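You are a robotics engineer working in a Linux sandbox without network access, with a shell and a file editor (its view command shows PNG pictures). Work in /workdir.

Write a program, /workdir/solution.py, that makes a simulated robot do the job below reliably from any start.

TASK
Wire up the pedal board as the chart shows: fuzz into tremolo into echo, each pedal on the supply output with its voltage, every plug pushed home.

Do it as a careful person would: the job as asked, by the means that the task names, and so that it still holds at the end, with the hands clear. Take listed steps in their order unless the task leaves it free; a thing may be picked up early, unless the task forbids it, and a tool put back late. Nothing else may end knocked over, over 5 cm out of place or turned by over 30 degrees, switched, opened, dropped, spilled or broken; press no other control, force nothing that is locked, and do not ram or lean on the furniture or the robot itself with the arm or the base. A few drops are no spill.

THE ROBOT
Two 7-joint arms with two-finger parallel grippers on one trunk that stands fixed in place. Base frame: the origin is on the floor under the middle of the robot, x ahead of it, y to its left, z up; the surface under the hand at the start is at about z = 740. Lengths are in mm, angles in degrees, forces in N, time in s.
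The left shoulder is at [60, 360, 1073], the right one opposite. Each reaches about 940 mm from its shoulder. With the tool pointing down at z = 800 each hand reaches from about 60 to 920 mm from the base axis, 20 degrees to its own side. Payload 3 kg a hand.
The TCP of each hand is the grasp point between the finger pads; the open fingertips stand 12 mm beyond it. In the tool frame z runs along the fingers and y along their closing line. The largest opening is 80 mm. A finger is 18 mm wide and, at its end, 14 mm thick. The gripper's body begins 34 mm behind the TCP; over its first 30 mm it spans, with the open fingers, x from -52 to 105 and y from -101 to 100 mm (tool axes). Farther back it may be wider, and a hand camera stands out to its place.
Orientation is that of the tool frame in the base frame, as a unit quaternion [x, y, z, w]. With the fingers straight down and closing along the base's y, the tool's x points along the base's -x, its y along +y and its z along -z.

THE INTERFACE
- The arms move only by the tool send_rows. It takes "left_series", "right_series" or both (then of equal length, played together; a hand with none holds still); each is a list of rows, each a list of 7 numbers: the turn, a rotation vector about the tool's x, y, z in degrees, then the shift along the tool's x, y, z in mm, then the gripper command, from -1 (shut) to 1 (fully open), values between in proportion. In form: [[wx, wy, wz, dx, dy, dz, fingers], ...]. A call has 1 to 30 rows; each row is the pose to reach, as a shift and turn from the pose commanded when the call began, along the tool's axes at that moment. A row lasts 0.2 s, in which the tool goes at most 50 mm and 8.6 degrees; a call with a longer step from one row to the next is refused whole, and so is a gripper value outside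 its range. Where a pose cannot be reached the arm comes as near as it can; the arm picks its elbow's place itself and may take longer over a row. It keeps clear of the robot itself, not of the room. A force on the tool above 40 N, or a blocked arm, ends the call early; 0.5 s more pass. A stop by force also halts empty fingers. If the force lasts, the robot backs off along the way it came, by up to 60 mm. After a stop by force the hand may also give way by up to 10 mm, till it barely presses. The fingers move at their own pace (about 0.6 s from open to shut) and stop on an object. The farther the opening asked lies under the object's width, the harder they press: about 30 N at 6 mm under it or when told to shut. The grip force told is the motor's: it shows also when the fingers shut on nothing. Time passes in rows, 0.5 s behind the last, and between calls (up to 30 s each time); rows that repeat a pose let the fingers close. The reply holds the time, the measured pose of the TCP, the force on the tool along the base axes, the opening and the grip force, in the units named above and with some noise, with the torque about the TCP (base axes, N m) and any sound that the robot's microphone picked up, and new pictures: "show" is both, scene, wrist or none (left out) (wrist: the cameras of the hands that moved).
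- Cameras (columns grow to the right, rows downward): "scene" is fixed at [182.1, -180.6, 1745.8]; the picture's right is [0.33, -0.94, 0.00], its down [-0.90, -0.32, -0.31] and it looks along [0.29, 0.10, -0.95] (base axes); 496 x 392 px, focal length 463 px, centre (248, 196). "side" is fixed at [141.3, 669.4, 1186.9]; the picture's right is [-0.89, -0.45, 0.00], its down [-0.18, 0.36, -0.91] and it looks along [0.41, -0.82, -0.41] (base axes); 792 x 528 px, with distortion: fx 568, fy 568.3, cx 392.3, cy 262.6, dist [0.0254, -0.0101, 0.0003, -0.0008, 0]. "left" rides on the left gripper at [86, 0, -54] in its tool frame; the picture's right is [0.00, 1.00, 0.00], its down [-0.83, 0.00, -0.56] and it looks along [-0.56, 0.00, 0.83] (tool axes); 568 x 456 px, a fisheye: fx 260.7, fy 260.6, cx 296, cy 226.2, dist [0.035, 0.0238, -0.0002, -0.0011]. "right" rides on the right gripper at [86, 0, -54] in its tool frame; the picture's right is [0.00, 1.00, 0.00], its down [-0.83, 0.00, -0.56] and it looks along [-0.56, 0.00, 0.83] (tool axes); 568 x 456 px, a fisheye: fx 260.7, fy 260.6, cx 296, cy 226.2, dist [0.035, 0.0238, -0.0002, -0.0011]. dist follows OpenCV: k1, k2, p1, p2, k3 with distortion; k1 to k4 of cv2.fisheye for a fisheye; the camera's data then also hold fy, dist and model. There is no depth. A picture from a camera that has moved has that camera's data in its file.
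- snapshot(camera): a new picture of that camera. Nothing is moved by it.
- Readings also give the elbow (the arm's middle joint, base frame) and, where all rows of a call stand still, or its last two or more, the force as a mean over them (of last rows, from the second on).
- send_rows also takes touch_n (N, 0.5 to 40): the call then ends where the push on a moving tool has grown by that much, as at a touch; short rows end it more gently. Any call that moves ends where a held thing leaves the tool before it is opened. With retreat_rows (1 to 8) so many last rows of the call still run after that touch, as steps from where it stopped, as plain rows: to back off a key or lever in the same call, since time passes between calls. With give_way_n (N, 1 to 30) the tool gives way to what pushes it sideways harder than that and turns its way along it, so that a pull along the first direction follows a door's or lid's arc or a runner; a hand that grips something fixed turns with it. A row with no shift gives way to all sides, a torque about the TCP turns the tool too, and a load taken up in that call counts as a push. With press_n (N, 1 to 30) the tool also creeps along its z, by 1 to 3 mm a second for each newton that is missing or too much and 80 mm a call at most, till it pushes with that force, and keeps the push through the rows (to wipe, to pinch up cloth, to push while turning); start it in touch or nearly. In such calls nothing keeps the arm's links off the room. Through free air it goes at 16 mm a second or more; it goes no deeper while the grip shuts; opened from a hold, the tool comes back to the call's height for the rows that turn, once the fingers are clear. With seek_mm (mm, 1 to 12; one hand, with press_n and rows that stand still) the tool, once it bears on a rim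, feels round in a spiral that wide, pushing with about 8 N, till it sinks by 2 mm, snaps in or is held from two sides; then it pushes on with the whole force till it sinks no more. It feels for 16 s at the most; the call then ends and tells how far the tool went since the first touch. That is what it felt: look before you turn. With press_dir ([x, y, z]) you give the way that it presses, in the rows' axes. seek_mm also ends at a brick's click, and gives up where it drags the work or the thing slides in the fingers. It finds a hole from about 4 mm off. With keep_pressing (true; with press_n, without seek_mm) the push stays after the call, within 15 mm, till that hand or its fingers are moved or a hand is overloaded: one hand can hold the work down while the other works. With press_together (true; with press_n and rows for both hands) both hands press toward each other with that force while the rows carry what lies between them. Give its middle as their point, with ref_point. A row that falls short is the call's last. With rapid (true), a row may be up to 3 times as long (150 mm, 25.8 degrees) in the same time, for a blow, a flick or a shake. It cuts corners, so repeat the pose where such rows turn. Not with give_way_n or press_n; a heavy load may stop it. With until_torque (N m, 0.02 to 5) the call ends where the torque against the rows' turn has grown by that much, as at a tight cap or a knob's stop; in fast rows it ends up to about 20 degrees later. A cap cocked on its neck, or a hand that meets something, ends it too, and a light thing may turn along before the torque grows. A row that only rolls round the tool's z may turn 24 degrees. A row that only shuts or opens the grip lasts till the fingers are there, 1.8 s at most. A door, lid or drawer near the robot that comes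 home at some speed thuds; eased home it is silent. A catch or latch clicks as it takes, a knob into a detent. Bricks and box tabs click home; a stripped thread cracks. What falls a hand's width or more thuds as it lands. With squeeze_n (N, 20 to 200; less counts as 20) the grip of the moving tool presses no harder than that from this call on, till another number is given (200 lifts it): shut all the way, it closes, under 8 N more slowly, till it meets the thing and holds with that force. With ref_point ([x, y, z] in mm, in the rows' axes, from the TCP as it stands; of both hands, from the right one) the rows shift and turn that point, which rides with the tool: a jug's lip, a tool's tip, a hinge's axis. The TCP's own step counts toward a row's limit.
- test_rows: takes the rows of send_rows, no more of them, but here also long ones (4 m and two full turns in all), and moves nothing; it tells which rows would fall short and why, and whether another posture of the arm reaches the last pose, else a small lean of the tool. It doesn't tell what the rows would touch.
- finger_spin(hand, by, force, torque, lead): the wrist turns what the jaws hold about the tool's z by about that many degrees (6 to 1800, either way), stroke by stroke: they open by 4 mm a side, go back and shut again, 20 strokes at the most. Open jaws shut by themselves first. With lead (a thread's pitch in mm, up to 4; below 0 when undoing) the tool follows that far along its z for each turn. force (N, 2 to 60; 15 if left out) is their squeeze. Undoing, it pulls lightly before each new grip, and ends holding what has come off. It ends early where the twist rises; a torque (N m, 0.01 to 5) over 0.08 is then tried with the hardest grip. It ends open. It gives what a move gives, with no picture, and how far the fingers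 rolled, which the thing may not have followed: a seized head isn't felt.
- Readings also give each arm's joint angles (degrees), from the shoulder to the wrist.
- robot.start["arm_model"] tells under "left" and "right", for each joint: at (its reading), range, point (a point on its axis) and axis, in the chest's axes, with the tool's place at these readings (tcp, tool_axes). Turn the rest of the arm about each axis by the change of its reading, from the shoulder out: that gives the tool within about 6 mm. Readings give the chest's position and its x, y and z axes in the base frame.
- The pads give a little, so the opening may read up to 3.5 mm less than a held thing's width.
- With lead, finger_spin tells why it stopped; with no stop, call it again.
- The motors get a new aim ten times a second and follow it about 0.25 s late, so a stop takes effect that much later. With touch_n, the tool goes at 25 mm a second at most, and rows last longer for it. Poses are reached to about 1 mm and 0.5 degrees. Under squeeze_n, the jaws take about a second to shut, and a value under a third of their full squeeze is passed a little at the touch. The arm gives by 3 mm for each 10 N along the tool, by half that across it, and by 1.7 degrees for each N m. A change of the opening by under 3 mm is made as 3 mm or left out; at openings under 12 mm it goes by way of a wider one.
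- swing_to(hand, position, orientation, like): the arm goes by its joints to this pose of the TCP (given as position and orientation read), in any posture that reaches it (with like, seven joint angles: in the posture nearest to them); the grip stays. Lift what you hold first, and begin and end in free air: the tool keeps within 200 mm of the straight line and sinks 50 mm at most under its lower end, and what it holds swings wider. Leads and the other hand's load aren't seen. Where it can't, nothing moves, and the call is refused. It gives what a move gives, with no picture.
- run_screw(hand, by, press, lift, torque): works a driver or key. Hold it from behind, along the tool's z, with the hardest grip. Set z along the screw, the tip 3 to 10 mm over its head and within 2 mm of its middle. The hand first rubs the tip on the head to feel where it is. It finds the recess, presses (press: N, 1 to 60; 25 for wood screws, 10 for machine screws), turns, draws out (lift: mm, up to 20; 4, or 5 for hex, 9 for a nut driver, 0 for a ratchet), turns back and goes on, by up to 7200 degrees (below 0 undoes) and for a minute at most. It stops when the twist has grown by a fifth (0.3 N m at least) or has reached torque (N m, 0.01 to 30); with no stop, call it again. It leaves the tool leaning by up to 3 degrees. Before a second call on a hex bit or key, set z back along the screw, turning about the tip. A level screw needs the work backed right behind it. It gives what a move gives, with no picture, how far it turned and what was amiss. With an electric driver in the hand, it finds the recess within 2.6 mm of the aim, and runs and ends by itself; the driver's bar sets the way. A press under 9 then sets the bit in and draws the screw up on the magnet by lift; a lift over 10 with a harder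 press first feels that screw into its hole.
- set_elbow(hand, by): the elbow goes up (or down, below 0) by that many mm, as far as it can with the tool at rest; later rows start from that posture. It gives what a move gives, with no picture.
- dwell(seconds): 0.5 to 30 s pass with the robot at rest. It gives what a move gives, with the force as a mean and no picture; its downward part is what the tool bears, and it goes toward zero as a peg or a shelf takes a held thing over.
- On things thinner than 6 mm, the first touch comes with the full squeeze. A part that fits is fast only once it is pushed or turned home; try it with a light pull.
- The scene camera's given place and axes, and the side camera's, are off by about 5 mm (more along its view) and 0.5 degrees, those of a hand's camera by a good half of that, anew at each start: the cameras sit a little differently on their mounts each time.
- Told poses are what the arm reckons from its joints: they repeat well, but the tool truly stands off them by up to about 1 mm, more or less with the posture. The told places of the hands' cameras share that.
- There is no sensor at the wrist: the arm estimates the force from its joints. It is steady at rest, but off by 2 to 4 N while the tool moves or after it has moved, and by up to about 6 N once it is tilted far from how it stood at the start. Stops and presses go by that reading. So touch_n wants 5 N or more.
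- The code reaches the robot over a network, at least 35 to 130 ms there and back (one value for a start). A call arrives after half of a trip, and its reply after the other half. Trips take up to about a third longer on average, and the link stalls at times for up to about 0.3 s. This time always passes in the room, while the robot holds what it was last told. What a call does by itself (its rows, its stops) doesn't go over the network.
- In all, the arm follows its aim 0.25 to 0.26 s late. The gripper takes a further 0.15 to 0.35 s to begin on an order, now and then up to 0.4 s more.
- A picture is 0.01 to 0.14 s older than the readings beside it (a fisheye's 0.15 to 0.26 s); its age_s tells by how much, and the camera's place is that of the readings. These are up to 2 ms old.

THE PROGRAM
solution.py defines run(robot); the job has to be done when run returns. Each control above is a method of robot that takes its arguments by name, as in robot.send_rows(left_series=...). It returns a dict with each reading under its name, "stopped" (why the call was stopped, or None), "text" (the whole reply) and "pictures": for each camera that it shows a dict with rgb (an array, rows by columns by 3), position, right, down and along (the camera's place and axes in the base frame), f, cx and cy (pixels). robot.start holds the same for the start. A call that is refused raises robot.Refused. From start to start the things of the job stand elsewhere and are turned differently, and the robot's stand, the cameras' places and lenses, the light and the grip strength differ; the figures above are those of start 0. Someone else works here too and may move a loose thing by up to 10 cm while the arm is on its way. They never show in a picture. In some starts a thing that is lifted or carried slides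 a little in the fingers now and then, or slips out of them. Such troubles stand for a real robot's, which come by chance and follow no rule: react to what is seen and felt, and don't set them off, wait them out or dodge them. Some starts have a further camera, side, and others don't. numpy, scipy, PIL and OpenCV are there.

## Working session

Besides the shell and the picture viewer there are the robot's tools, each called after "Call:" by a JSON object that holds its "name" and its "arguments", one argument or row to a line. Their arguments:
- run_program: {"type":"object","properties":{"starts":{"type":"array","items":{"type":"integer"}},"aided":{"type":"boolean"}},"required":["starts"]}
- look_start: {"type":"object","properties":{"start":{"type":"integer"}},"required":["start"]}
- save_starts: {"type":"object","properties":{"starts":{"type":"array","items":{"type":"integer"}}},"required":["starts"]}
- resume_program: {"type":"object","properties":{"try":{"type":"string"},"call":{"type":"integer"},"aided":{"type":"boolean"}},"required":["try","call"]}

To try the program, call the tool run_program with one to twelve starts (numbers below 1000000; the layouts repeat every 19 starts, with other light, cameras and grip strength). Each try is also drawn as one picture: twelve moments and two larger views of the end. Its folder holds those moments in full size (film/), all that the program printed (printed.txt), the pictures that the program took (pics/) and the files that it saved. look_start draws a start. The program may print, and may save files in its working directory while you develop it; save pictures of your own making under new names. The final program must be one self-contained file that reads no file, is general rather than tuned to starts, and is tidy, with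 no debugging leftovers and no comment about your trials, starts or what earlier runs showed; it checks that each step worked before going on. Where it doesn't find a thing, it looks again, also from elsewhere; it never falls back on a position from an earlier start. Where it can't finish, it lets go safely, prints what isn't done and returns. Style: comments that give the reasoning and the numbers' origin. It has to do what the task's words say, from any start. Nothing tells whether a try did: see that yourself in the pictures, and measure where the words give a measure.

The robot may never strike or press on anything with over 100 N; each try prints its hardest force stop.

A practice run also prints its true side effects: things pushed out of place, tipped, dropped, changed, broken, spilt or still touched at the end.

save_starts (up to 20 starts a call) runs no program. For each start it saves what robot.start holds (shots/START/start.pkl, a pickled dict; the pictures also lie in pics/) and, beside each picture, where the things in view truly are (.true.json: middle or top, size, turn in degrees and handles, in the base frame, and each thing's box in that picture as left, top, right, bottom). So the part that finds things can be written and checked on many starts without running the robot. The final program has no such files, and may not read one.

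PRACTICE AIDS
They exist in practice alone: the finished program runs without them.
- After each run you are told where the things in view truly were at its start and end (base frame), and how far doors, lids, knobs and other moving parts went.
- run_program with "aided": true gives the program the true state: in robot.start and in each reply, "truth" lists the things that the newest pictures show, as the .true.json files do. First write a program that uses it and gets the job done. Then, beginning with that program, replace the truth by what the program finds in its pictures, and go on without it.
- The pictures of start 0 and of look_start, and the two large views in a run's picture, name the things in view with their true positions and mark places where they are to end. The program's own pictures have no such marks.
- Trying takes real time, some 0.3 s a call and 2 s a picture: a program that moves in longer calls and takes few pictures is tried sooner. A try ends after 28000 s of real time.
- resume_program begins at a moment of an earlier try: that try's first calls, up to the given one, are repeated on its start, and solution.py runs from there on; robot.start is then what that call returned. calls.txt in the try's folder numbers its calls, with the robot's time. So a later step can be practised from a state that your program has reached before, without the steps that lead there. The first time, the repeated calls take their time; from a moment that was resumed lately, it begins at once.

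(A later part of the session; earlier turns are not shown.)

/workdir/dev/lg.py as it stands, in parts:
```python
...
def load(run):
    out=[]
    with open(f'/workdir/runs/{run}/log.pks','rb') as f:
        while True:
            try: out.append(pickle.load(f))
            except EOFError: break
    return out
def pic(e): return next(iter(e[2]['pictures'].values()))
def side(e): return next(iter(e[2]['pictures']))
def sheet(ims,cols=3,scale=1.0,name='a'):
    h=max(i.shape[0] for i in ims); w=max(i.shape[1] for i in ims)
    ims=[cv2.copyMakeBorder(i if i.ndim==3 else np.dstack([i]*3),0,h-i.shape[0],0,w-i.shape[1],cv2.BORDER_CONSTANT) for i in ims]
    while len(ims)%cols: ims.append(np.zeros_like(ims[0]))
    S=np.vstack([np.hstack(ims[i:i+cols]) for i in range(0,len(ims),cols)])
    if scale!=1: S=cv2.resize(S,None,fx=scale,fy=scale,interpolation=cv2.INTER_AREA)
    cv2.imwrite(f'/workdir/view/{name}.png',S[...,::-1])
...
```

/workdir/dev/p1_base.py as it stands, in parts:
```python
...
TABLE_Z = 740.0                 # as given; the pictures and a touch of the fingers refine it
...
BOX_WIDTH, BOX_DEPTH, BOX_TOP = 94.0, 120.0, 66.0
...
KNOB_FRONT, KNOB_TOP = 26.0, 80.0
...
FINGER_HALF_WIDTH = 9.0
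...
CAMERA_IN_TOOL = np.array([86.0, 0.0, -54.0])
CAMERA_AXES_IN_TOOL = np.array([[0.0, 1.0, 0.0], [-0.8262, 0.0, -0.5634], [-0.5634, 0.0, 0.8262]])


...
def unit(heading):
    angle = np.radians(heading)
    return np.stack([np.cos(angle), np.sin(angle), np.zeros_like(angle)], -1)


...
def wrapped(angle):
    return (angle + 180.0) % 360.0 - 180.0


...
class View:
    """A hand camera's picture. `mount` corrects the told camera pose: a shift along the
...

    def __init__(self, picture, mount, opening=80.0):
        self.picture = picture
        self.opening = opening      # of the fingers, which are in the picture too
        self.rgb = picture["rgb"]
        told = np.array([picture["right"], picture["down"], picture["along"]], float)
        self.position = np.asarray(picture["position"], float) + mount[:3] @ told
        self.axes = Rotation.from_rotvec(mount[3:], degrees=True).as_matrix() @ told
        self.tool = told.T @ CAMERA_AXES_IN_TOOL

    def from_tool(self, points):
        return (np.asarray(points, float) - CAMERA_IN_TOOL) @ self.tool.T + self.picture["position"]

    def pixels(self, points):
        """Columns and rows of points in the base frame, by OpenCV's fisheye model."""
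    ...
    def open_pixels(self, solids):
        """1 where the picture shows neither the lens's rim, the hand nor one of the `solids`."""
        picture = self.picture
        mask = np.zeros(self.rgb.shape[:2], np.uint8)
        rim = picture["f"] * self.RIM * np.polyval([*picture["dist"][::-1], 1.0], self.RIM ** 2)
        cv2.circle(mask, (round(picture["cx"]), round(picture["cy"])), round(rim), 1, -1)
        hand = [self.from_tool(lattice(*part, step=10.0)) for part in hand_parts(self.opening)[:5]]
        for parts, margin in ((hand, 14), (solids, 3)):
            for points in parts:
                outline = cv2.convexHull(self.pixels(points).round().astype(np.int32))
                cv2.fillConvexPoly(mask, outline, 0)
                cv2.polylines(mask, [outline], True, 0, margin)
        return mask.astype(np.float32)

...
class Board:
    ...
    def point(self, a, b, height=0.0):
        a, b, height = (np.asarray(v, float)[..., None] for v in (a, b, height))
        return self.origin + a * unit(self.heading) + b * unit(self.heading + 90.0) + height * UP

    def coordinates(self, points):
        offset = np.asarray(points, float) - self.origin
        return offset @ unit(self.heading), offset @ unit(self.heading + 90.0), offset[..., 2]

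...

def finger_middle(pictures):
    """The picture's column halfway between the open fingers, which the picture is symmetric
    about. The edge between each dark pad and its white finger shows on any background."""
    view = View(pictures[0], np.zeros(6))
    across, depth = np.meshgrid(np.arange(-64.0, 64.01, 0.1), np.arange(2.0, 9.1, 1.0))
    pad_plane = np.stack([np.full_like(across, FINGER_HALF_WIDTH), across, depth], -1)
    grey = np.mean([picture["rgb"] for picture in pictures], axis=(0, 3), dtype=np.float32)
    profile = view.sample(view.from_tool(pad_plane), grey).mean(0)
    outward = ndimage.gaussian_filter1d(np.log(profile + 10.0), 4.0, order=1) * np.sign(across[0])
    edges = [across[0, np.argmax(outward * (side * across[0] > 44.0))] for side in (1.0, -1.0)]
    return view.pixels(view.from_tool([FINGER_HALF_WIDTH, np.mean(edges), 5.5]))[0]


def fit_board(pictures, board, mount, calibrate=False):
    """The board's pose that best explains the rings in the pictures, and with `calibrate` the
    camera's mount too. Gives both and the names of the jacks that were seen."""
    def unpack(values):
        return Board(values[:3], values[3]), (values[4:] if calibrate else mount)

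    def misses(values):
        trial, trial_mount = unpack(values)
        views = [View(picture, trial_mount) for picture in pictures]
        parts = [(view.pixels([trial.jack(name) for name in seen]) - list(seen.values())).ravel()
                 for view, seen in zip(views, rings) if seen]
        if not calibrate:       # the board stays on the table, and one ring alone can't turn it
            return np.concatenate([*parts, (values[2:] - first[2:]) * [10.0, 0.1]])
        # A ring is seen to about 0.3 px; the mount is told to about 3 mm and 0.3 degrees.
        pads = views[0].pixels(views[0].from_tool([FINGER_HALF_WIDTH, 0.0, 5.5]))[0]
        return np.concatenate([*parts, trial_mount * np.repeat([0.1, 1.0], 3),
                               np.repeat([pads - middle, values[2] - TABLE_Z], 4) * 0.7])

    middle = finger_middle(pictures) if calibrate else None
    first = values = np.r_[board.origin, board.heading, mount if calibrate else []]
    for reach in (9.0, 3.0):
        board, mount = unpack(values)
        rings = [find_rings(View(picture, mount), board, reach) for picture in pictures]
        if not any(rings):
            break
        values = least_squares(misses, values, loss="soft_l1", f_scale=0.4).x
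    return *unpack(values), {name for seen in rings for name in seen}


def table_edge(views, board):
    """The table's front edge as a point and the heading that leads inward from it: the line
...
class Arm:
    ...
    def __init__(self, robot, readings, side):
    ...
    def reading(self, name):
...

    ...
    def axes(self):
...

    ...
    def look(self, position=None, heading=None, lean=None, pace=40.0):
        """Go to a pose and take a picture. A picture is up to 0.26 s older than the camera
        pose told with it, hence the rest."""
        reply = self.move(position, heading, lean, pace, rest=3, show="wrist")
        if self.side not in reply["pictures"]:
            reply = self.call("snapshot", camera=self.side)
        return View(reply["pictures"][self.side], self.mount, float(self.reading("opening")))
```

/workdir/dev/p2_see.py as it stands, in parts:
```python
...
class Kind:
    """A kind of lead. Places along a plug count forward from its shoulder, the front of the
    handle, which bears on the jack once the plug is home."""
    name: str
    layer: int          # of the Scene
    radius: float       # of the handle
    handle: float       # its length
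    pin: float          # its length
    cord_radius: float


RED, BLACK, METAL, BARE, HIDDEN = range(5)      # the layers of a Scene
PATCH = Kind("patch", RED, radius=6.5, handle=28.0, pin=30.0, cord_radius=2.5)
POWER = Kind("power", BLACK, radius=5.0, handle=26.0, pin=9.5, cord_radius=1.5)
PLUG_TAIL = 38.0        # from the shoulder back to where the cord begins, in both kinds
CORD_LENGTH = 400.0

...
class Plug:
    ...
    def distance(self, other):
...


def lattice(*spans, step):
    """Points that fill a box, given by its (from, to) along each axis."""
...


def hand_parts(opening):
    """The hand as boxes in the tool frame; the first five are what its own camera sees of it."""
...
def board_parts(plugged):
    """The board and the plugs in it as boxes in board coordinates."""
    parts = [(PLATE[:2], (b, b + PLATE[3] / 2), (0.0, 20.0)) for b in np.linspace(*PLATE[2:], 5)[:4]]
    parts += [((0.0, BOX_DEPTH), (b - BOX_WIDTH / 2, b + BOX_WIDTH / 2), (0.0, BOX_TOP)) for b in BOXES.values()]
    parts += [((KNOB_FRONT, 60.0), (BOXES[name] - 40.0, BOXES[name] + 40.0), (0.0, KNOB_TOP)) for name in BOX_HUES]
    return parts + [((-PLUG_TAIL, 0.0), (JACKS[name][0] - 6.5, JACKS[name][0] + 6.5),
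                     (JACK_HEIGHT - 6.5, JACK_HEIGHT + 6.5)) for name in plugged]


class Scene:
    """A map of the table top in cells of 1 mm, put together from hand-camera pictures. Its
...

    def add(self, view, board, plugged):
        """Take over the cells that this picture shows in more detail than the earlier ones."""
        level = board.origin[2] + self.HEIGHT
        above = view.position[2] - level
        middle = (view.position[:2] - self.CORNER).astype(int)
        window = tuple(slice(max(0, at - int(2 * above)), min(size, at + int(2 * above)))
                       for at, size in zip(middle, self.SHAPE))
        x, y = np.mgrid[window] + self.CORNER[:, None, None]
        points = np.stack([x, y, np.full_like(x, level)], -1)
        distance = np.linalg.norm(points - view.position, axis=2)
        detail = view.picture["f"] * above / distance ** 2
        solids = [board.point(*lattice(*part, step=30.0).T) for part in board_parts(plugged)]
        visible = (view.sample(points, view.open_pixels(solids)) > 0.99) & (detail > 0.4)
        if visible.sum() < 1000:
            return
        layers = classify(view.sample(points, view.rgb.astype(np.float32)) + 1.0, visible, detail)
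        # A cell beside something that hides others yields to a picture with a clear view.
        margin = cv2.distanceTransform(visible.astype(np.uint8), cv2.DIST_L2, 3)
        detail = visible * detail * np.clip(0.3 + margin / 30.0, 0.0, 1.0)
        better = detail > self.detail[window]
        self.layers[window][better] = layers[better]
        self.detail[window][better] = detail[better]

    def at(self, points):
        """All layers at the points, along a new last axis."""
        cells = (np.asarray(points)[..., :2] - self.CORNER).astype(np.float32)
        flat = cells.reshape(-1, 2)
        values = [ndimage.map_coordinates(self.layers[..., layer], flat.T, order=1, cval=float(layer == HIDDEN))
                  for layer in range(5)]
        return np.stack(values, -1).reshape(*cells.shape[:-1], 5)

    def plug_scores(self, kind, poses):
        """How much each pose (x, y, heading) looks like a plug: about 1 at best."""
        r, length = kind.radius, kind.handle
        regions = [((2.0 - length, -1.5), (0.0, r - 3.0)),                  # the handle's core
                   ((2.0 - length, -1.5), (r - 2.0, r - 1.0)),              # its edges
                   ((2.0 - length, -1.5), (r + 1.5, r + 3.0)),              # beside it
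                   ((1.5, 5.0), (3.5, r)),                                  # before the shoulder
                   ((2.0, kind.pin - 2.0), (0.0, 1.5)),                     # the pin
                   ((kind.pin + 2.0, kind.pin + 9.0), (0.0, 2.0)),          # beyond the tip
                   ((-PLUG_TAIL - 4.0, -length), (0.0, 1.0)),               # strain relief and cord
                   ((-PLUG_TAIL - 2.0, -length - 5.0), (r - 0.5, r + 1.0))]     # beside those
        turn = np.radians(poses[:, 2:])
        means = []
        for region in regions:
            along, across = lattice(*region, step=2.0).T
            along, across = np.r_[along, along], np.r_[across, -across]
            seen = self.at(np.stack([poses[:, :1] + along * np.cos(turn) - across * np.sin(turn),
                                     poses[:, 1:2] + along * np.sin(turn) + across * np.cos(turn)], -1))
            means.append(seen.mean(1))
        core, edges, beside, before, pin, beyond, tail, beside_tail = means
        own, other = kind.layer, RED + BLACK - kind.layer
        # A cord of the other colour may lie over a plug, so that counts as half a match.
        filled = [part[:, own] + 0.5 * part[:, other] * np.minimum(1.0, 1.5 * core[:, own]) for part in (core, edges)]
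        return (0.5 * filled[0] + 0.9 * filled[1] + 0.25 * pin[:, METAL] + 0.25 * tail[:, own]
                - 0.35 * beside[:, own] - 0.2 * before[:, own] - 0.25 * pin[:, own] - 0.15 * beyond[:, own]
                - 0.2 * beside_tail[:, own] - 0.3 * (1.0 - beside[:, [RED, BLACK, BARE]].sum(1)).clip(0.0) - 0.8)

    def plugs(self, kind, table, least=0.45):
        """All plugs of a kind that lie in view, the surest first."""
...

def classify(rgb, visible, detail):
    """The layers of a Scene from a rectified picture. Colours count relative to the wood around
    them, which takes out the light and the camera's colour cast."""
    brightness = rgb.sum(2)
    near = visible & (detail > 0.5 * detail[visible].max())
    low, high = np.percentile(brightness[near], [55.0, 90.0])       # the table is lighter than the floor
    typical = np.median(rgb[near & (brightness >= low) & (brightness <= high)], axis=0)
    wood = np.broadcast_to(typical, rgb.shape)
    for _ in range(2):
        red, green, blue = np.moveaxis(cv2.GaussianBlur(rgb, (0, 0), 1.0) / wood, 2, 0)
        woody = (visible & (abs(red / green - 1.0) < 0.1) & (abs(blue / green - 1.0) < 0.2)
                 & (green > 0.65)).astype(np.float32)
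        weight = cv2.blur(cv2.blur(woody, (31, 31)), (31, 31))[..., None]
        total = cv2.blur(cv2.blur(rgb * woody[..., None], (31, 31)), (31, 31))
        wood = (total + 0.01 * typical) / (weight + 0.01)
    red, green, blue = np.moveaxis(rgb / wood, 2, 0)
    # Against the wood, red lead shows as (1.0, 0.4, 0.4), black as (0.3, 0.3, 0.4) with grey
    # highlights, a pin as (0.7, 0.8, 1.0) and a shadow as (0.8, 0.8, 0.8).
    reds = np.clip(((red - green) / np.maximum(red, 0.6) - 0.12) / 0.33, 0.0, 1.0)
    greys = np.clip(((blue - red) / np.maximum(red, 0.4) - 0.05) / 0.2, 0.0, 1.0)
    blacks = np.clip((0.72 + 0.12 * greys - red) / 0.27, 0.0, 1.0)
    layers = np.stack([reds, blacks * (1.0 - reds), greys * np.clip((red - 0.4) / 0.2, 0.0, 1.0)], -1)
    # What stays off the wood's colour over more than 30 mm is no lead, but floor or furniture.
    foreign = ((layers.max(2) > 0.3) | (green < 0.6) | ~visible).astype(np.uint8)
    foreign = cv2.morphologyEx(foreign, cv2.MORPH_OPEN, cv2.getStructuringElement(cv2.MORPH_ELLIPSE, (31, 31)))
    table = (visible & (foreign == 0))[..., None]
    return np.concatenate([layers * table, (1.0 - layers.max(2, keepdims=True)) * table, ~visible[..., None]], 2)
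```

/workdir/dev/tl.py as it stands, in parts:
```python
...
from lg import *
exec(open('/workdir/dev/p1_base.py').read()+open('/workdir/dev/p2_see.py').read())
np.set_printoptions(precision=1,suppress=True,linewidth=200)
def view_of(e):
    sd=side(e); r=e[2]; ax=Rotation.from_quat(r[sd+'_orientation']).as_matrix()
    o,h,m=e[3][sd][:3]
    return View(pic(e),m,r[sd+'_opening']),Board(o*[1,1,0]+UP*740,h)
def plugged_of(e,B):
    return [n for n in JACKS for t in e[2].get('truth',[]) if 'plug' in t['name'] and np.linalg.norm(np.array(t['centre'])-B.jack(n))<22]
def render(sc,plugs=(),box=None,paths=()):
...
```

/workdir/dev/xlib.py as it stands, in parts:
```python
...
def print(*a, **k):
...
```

```bash
cd /workdir && python3 - <<'E'
s=open('/workdir/dev/p1_base.py').read()
a=s.index("def finger_middle("); b=s.index("def fit_board(")
s=s[:a]+s[b:]
s=s.replace('''        pads = views[0].pixels(views[0].from_tool([FINGER_HALF_WIDTH, 0.0, 5.5]))[0]
        return np.concatenate([*parts, trial_mount * np.repeat([0.1, 1.0], 3),
                               np.repeat([pads - middle, values[2] - TABLE_Z], 4) * 0.7])

    middle = finger_middle(pictures) if calibrate else None
''','''        return np.concatenate([*parts, trial_mount * np.repeat([0.1, 1.0], 3),
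                               np.full(4, 0.7 * (values[2] - TABLE_Z))])

''')
s=s.replace('''    def __init__(self, picture, mount, opening=80.0):
        self.picture = picture
        self.opening = opening      # of the fingers, which are in the picture too
''','''    def __init__(self, picture, mount, hand=()):
        self.picture = picture
        self.hand = hand        # point sets of the hand's parts that are in the picture too
''')
s=s.replace('''        self.tool = told.T @ CAMERA_AXES_IN_TOOL

    def from_tool(self, points):
        return (np.asarray(points, float) - CAMERA_IN_TOOL) @ self.tool.T + self.picture["position"]
''','')
s=s.replace('''        hand = [self.from_tool(lattice(*part, step=10.0)) for part in hand_parts(self.opening)[:5]]
        for parts, margin in ((hand, 14), (solids, 3)):''','''        for parts, margin in ((self.hand, 14), (solids, 3)):''')
s=s.replace('''CAMERA_AXES_IN_TOOL = np.array([[0.0, 1.0, 0.0], [-0.8262, 0.0, -0.5634], [-0.5634, 0.0, 0.8262]])
''','')
s=s.replace('''        return View(reply["pictures"][self.side], self.mount, float(self.reading("opening")))''','''        hand = [lattice(*part, step=10.0) @ self.axes.T + self.position
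                for part in hand_parts(self.reading("opening"))[:5]]
        return View(reply["pictures"][self.side], self.mount, hand)''')
open('/workdir/dev/p1_base.py','w').write(s)
t=open('/workdir/dev/tl.py').read()
t=t.replace("    o,h,m=e[3][sd][:3]\n","    o,h,m=e[3][sd][:3]\n    hand=[lattice(*p,step=10.)@ax.T+r[sd+'_position'] for p in hand_parts(r[sd+'_opening'])[:5]]\n").replace("View(pic(e),m,r[sd+'_opening'])","View(pic(e),m,hand)")
open('/workdir/dev/tl.py','w').write(t)

s=open('/workdir/dev/p2_see.py').read()
s=s.replace('''    def add(self, view, board, plugged):''','''    def add(self, view, board, plugged, edge):''')
s=s.replace('''& (detail > 0.4)
''','''& (detail > 0.4)
        visible &= edge.coordinates(points)[0] > 2.0
''')
s=s.replace('''    foreign = ((layers.max(2) > 0.3) | (green < 0.6) | ~visible).astype(np.uint8)''','''    foreign = (((layers.max(2) > 0.3) | (green < 0.6)) & visible).astype(np.uint8)''')
s=s.replace("(0.0, 20.0)) for b","(8.0, 20.0)) for b").replace("(0.0, BOX_TOP)) for b","(20.0, BOX_TOP)) for b").replace("(0.0, KNOB_TOP)) for name","(BOX_TOP, KNOB_TOP)) for name")
s=s.replace('''

def classify(''','''
    def follow(self, kind, start, heading, ends):
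        """Follow a cord from `start`, in steps of 4 mm and along the smoothest ways that it may
        take at crossings and through hidden places. Gives for each of the plugs in `ends` the
        cost of the best way of a cord's length that enters it from behind, and that way."""
        step, keep = 4.0, 1500
        bends = np.array([-24.0, -15.0, -8.0, -3.0, 0.0, 3.0, 8.0, 15.0, 24.0])
        layers = self.layers
        off_cord = 1.0 - np.maximum(layers[..., kind.layer], 0.65 * np.maximum(
            layers[..., RED + BLACK - kind.layer], np.maximum(layers[..., HIDDEN], layers[..., METAL])))
        points, headings, costs = np.array([start[:2]]), np.array([heading]), np.zeros(1)
        history, best = [], [(np.inf, 0, 0)] * len(ends)
        for count in range(1, round(1.15 * CORD_LENGTH / step)):
            parents = np.repeat(np.arange(len(costs)), len(bends))
            bend = np.tile(bends, len(costs))
            headings = headings[parents] + bend
            points = points[parents] + step * unit(headings)[:, :2]
            costs = costs[parents] + (bend / 24.0) ** 2 + 2.0 * ndimage.map_coordinates(
                off_cord, (points - self.CORNER).T, order=1, cval=0.35)
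            # Only the cheapest way to each place and heading goes on. Hidden ground gets a coarser
            # grid, or the many ways through it would crowd out the rest.
            order = costs.argsort()
            coarse = 1.0 + 3.0 * (ndimage.map_coordinates(layers[..., HIDDEN], (points - self.CORNER).T, order=0) > 0.5)
            bins = np.floor(np.column_stack([points / 1.5, headings % 360.0 / 6.0]) / coarse[:, None])
            bins = (bins * coarse[:, None]) @ [1e7, 1e3, 1.0]
            order = order[np.sort(np.unique(bins[order], return_index=True)[1])][:keep]
            points, headings, costs = points[order], headings[order], costs[order]
            history.append((points, parents[order]))
            for index, plug in enumerate(ends):
                miss = np.linalg.norm(points - plug.point(-PLUG_TAIL)[:2], axis=1)
                total = (costs + np.maximum(miss - 2.0, 0.0) + (wrapped(headings - plug.heading) / 24.0) ** 2
                         + ((count * step - CORD_LENGTH) / 12.0) ** 2)
                best[index] = min(best[index], (float(total.min()), count, int(total.argmin())))
        results = []
        for cost, count, at in best:
            way = []
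            for points, parents in reversed(history[:count]):
                way.append(points[at])
                at = parents[at]
            results.append((cost, np.array(way[::-1])))
        return results


def classify(''')
open('/workdir/dev/p2_see.py','w').write(s)
E
cat > /tmp/t.py <<'E'
exec(open('/workdir/dev/tl.py').read())
ims=[]
for run in sorted(os.listdir('runs')):
    if not os.path.exists(f'runs/{run}/log.pks'): continue
    L=load(run); sc=Scene(); S=[e for e in L if e[0]=='survey']; S=[e for e in S if side(e)=='left']+[e for e in S if side(e)=='right'][:3]
    if run.startswith('008'): S=S[-3:]
    V=[view_of(e) for e in S]; B=V[-1][1]; E=table_edge([v for v,_ in V[-3:-1]],B)
    for v,b in V: sc.add(v,b,[],E)
    paths=[]; PP=[]; t=time.time(); print(run,end=' ')
    for kind in (PATCH,POWER):
        P=sc.plugs(kind,740); PP+=P; print(len(P),round(min(p.score for p in P),2),end=': ')
        for i,p in enumerate(P):
            R=sc.follow(kind,p.point(-PLUG_TAIL),p.heading+180,P); c=np.array([r[0] for r in R]); c[i]=999; j=c.argmin(); paths.append(R[j][1])
            if i<j or R[j][0]>60: print('%d-%d %.0f/%.0f L%d'%(i,j,c[j],np.sort(c)[1],4*len(R[j][1])),end=', ')
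    print(round(time.time()-t,1))
    o=B.origin.astype(int); ims.append(render(sc,PP,((o[0]-310,o[1]-580),(o[0]+150,o[1]+300)),paths))
sheet(ims[:4]+ims[4:8:2],2)
E
python3 /tmp/t.py
```

```text
008_start0 4 0.99: 0-1 10/116 L432, 2-3 22/127 L432, 6 0.8: 0-1 57/135 L456, 2-4 26/124 L428, 3-5 59/360 L456, 4.6
008_start1 4 1.01: 0-3 11/90 L428, 1-2 8/92 L428, 6 0.96: 0-2 13/25 L368, 1-2 7/17 L416, 3-5 31/308 L412, 5-3 140/235 L364, 4.7
009_start2 4 1.04: 0-2 7/53 L420, 1-3 35/73 L372, 3-1 191/259 L304, 6 0.88: 0-2 25/114 L416, 1-3 8/131 L424, 4-5 43/300 L456, 4.7
009_start3 4 0.99: 0-1 9/101 L424, 2-3 8/116 L428, 6 0.67: 0-1 8/98 L420, 3-4 56/235 L448, 5-0 103/106 L312, 4.7
009_start4 4 0.92: 0-3 5/87 L412, 1-2 9/141 L428, 6 0.95: 0-1 7/110 L424, 2-3 29/124 L456, 4-5 49/304 L456, 4.7
009_start5 4 1.04: 0-1 9/40 L428, 2-3 9/41 L428, 6 1.0: 0-1 41/42 L352, 2-4 47/383 L360, 3-1 72/90 L328, 4-5 178/192 L424, 4.5
009_start6 4 1.02: 0-3 7/17 L424, 1-2 10/11 L432, 2-3 5/11 L400, 6 0.51: 0-4 24/29 L372, 1-3 22/25 L376, 2-5 50/182 L456, 3-4 18/26 L388, 4.5
009_start7 4 1.04: 0-1 10/160 L428, 2-3 18/142 L424, 6 0.85: 0-2 10/17 L420, 3-4 28/223 L452, 4.6
010_start11 4 1.03: 0-3 51/181 L336, 1-2 7/123 L424, 3-0 125/213 L316, 6 1.01: 0-1 19/19 L404, 3-4 48/266 L452, 4.8
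010_start12 4 1.03: 0-1 8/184 L424, 2-3 8/77 L424, 6 0.86: 0-3 40/64 L456, 1-5 40/260 L456, 2-4 13/52 L424, 4.6
010_start25 4 1.02: 0-2 4/7 L400, 6 0.49: 0-1 25/26 L368, 1-4 22/24 L376, 2-5 45/183 L456, 3-4 19/23 L380, 4.9
010_start8 4 1.03: 0-3 8/8 L416, 1-3 9/19 L428, 6 0.82: 0-2 25/29 L388, 1-3 69/77 L456, 2-3 15/113 L428, 4-5 42/229 L456, 4.9
010_start9 4 0.82: 0-1 17/60 L428, 2-3 8/58 L424, 6 0.9: 0-3 28/30 L412, 1-2 22/70 L388, 4-5 35/224 L456, 4.8
```

View /workdir/view/a.png

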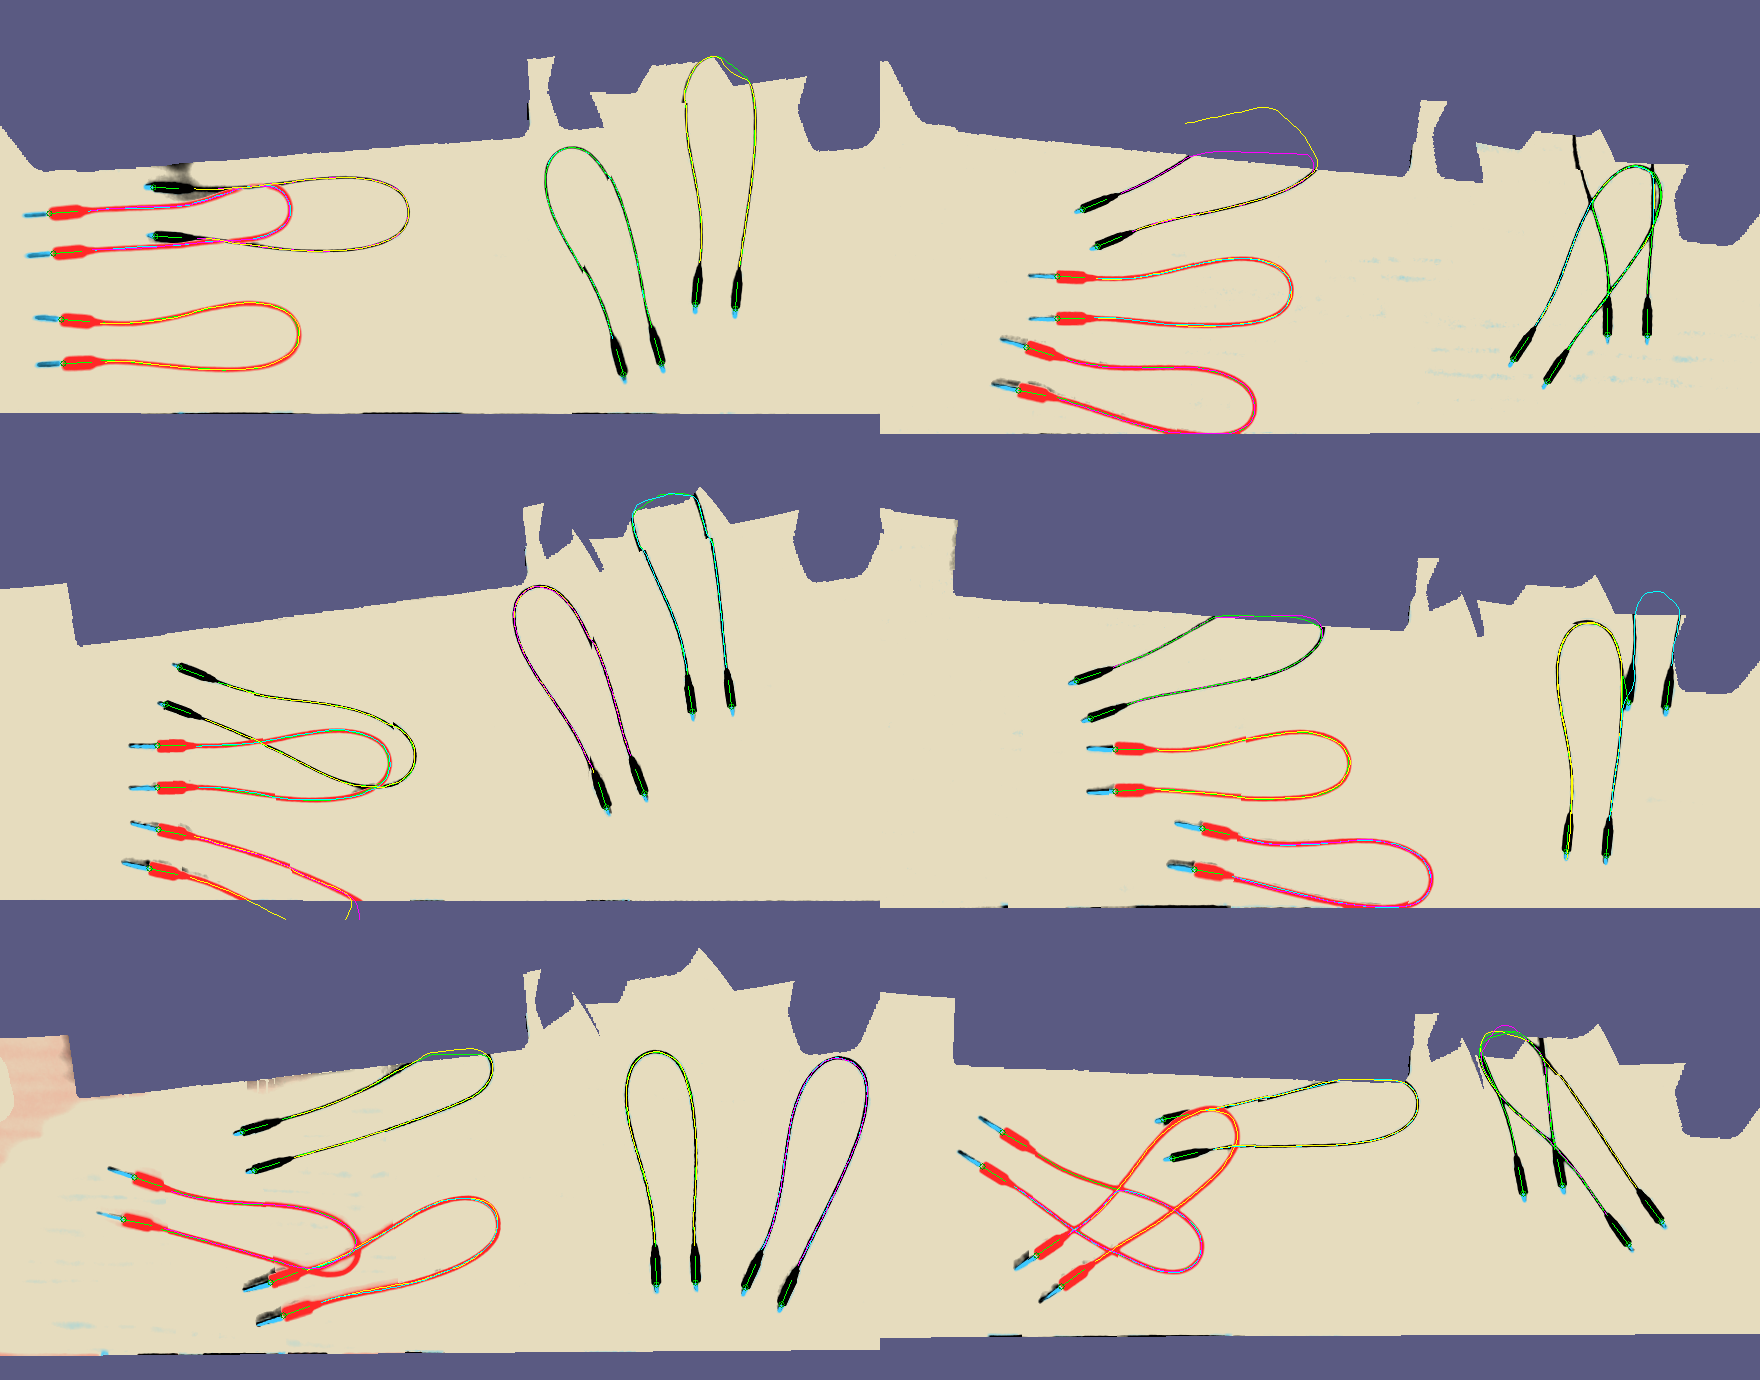

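```bash
cd /workdir && python3 - <<'E'
s=open('/workdir/dev/p2_see.py').read()
a=s.index("    wood = np.broadcast_to(typical"); b=s.index("    red, green, blue = np.moveaxis(rgb / wood, 2, 0)")
s=s[:a]+'''    smooth = cv2.GaussianBlur(rgb, (0, 0), 1.0)
    no_cord = smooth[..., 1] > 0.88 * cv2.morphologyEx(smooth[..., 1], cv2.MORPH_CLOSE, disc(11))
    wood = typical
    for span in (41, 13):       # first the light's slow changes, then the shadows
        red, green, blue = np.moveaxis(smooth / wood, 2, 0)
        woody = (visible & no_cord & (green > 0.45) & (abs(red / green - 1.02) < 0.12)
                 & (abs(blue / green - 0.95) < 0.17)).astype(np.float32)
        weight, total = (cv2.blur(cv2.blur(image, (span, span)), (span, span))
                         for image in (woody, rgb * woody[..., None]))
        wood = (total + 0.03 * wood) / (weight[..., None] + 0.03)
'''+s[b:]
s=s.replace("cv2.getStructuringElement(cv2.MORPH_ELLIPSE, (31, 31))","disc(31)")
s=s.replace('''def classify(''','''def disc(diameter):
    return cv2.getStructuringElement(cv2.MORPH_ELLIPSE, (diameter, diameter))


def classify(''')
s=s.replace("round(1.15 * CORD_LENGTH / step)","round(1.1 * CORD_LENGTHS[1] / step)").replace("+ ((count * step - CORD_LENGTH) / 12.0) ** 2)","+ ((count * step - np.clip(count * step, *CORD_LENGTHS)) / 8.0) ** 2)").replace("CORD_LENGTH = 400.0","CORD_LENGTHS = (300.0, 600.0)")
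open('/workdir/dev/p2_see.py','w').write(s)
E
sed -i 's/^sheet.*/sheet([ims[i] for i in (0,4,6,9)],2)/' /tmp/t.py; python3 /tmp/t.py
```

```text
008_start0 4 0.99: 0-1 3/109 L432, 2-3 16/124 L432, 6 0.73: 0-5 43/282 L468, 1-4 22/126 L428, 2-3 35/67 L464, 6.4
008_start1 4 1.02: 0-3 6/90 L428, 1-2 3/78 L428, 6 0.95: 0-1 4/6 L340, 3-5 31/248 L428, 5-3 110/214 L356, 6.2
009_start2 4 1.04: 0-3 28/71 L356, 1-2 4/91 L424, 3-0 126/177 L288, 6 0.88: 0-3 5/131 L424, 1-2 23/85 L416, 4-5 10/205 L468, 6.2
009_start3 4 0.99: 0-1 3/96 L428, 2-3 3/75 L428, 6 0.77: 0-1 20/57 L316, 1-2 5/81 L420, 3-4 47/206 L452, 6.2
009_start4 4 0.95: 0-2 3/7 L428, 1-3 3/4 L428, 6 0.93: 0-3 3/63 L464, 1-2 3/104 L424, 4-5 21/253 L468, 5.9
009_start5 4 1.04: 0-1 3/4 L428, 2-3 3/4 L428, 6 1.0: 0-4 22/23 L324, 1-3 21/21 L304, 2-5 34/295 L344, 5-3 110/124 L632, 5.8
009_start6 4 1.02: 0-2 3/4 L436, 1-3 3/4 L424, 5 0.95: 0-1 16/16 L344, 2-4 16/17 L364, 3-0 153/179 L284, 5.0
009_start7 4 1.04: 0-1 5/125 L428, 2-3 14/126 L424, 6 0.88: 0-3 8/10 L420, 1-4 8/128 L456, 2-5 8/10 L460, 5.5
010_start11 4 1.03: 0-3 20/125 L324, 1-2 3/24 L428, 6 0.98: 0-3 13/15 L300, 1-2 17/18 L296, 4-5 25/196 L460, 5.7
010_start12 4 1.03: 0-1 3/95 L428, 2-3 3/15 L428, 7 0.46: 0-1 13/51 L464, 2-4 11/46 L424, 3-5 11/200 L464, 6-5 523/548 L288, 6.8
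010_start25 4 1.03: 0-3 3/4 L424, 1-2 3/4 L436, 6 0.46: 0-1 14/15 L348, 1-2 12/15 L304, 2-4 13/13 L368, 3-5 23/149 L460, 6.3
010_start8 4 1.03: 0-3 3/5 L428, 1-2 3/6 L432, 6 0.89: 0-1 27/39 L304, 1-3 24/28 L372, 2-3 9/52 L428, 4-5 15/154 L464, 6.2
010_start9 4 0.82: 0-3 8/8 L556, 1-2 4/10 L548, 2-3 3/3 L428, 6 0.87: 0-3 21/27 L340, 1-3 21/70 L384, 2-3 28/29 L452, 4-5 6/128 L464, 6.0
```

View /workdir/view/a.png

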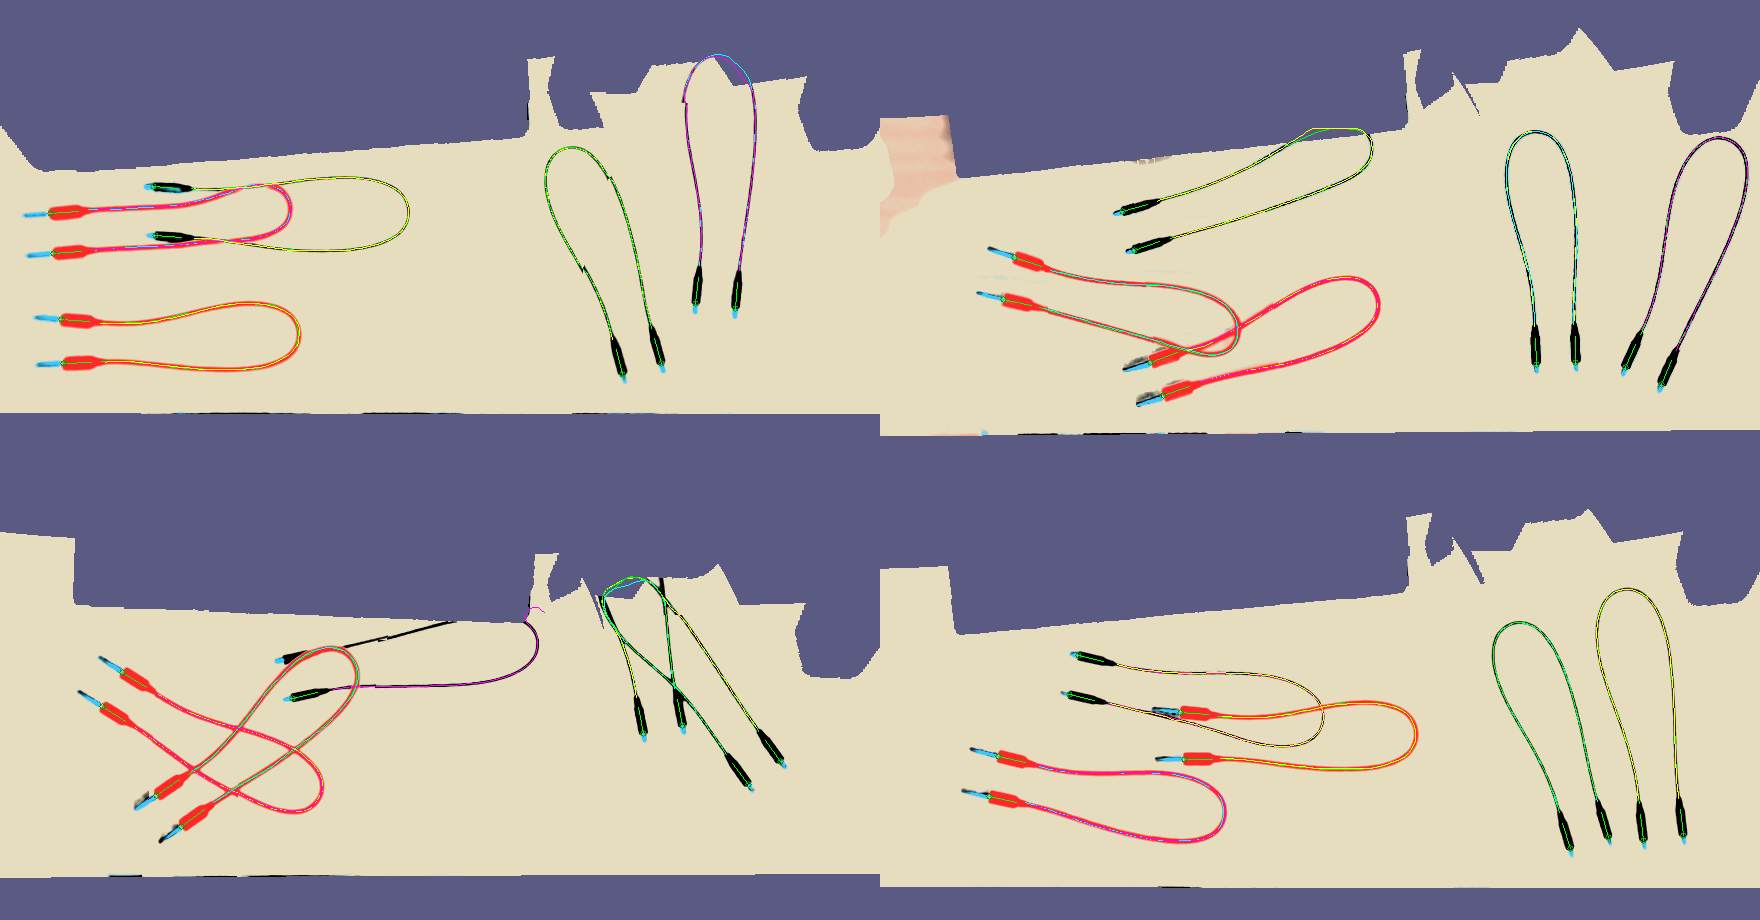

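```bash
cd /workdir && python3 - <<'E'
s=open('/workdir/dev/p2_see.py').read()
s=s.replace("CORD_LENGTHS = (300.0, 600.0)\n","")
s=s.replace("    cord_radius: float\n","    cord_radius: float\n    cord_lengths: tuple     # the shortest and the longest\n")
s=s.replace("cord_radius=2.5)","cord_radius=2.5, cord_lengths=(424.0, 432.0))").replace("cord_radius=1.5)","cord_radius=1.5, cord_lengths=(420.0, 468.0))")
a=s.index("    def at(self"); b=s.index("    def plug_scores")
s=s[:a]+'''    def at(self, points):
        """All layers at the points, along a new last axis."""
        cells = np.clip(np.asarray(points)[..., :2] - self.CORNER, 0.0, np.array(self.SHAPE) - 1.001)
        row, column = np.moveaxis(cells.astype(int), -1, 0)
        down, right = np.moveaxis(cells % 1.0, -1, 0)[..., None].astype(np.float32)
        return sum(self.layers[row + i, column + j] * abs(1 - i - down) * abs(1 - j - right)
                   for i in (0, 1) for j in (0, 1))

'''+s[b:]
a=s.index("    def follow(self"); b=s.index("def disc(")
s=s[:a]+'''    def follow(self, plug, ends):
        """Follow a plug's cord in steps of 4 mm, along all ways that it may take at crossings and
        through hidden places. A cord's bend changes only slowly, so a turn onto another cord is
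        costly. Gives for each plug in `ends` the cost of the best way to it of a cord's length."""
        kind, step, keep = plug.kind, 4.0, 2500
        changes = np.array([-6.0, -2.5, -1.0, 0.0, 1.0, 2.5, 6.0])      # of the bend, in degrees a step
        points, headings = plug.point([-PLUG_TAIL])[:, :2], np.array([plug.heading + 180.0])
        bends, costs, best = np.zeros(1), np.zeros(1), np.full(len(ends), np.inf)
        for length in np.arange(step, kind.cord_lengths[1] + 40.0, step):
            parents, change = np.repeat(np.arange(len(costs)), len(changes)), np.tile(changes, len(costs))
            bends = np.clip(bends[parents] + change, -25.0, 25.0)
            headings = headings[parents] + bends
            points = points[parents] + step * unit(headings)[:, :2]
            seen = self.at(points)
            covered = seen[:, [RED + BLACK - kind.layer, METAL, HIDDEN]].max(1)
            costs = (costs[parents] + (change / 4.0) ** 2 + (bends / 25.0) ** 2
                     + 2.0 * (1.0 - np.maximum(np.minimum(1.3 * seen[:, kind.layer], 1.0), 0.85 * covered)))
            # Only the cheapest way to each place, heading and bend goes on. Hidden ground gets
            # coarser bins, or the many ways through it would crowd out the rest.
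            coarse = np.where(seen[:, HIDDEN:] > 0.5, 3.0, 1.0)
            bins = np.floor(np.column_stack([points / 2.0, headings % 360.0 / 5.0, bends / 3.0]) / coarse) * coarse
            order = costs.argsort()
            order = order[np.sort(np.unique(bins[order] @ [1e8, 1e4, 1e2, 1.0], return_index=True)[1])][:keep]
            points, headings, bends, costs = points[order], headings[order], bends[order], costs[order]
            wrong_length = ((length - np.clip(length, *kind.cord_lengths)) / 8.0) ** 2
            for index, end in enumerate(ends):
                miss = np.linalg.norm(points - end.point(-PLUG_TAIL)[:2], axis=1)
                arrival = np.maximum(miss - 2.5, 0.0) + (wrapped(headings - end.heading) / 15.0) ** 2
                best[index] = min(best[index], (costs + arrival).min() + wrong_length)
        return best


'''+s[b:]
open('/workdir/dev/p2_see.py','w').write(s)
E
cat > /tmp/t.py <<'E'
exec(open('/workdir/dev/tl.py').read())
for run in sorted(os.listdir('runs')):
    if not os.path.exists(f'runs/{run}/log.pks'): continue
    L=load(run); sc=Scene(); S=[e for e in L if e[0]=='survey']; S=[e for e in S if side(e)=='left']+[e for e in S if side(e)=='right'][:3]
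    if run.startswith('008'): S=S[-3:]
    V=[view_of(e) for e in S]; B=V[-1][1]; E=table_edge([v for v,_ in V[-3:-1]],B)
    for v,b in V: sc.add(v,b,[],E)
    t=time.time(); print(run,end=' ')
    for kind in (PATCH,POWER):
        P=sc.plugs(kind,740); print(len(P),round(min(p.score for p in P),2),end=': ')
        C=np.array([sc.follow(p,P) for p in P]); C=np.minimum(C,C.T); np.fill_diagonal(C,999)
        for i,p in enumerate(P):
            j=C[i].argmin()
            if i<j or C[j].argmin()!=i: print('%.0f/%.0f%s'%(C[i,j],min(np.sort(C[i])[1],np.sort(C[j])[1]),'' if 35<p.distance(P[j])<52 else '?'),end=', ')
    print(round(time.time()-t,1))
E
python3 /tmp/t.py
```

```text
008_start0 4 0.99: 6/75, 16/75, 6 0.73: 23/343, 11/80, 29/80, 7.4
008_start1 4 1.02: 8/46, 6/46, 6 0.95: 22/22, 6/20, 73/190, 20/20?, 8.0
009_start2 4 1.04: 23/53, 6/53, 6 0.88: 8/100, 22/100, 11/191, 7.6
009_start3 4 0.99: 5/82, 6/82, 6 0.77: 34/65, 7/65, 22/159, 7.8
009_start4 4 0.95: 5/133, 5/133, 6 0.93: 6/70, 6/70, 15/269, 7.9
009_start5 4 1.04: 5/83, 5/83, 6 1.0: 23/23?, 23/23?, 28/153, 34/25?, 7.0
009_start6 4 1.02: 5/16, 6/16, 5 0.95: 21/16?, 13/16, 92/26?, 16/16?, 7.5
009_start7 4 1.04: 7/150, 13/150, 6 0.88: 11/11, 9/260, 8/9, 9/9?, 8.4
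010_start11 4 1.03: 24/96, 6/96, 6 0.98: 17/17?, 13/17?, 18/162, 8.7
010_start12 4 1.03: 5/168, 6/168, 7 0.46: 7/43, 7/43, 8/277, 331/277?, 9.4
010_start25 4 1.03: 5/13, 6/13, 6 0.46: 21/17?, 13/17, 17/109, 17/17?, 9.2
010_start8 4 1.03: 5/10, 5/10, 6 0.89: 61/28, 26/26?, 14/26, 13/103, 8.3
010_start9 4 0.82: 12/96, 5/96, 6 0.87: 29/47, 22/47, 8/100, 8.5
```

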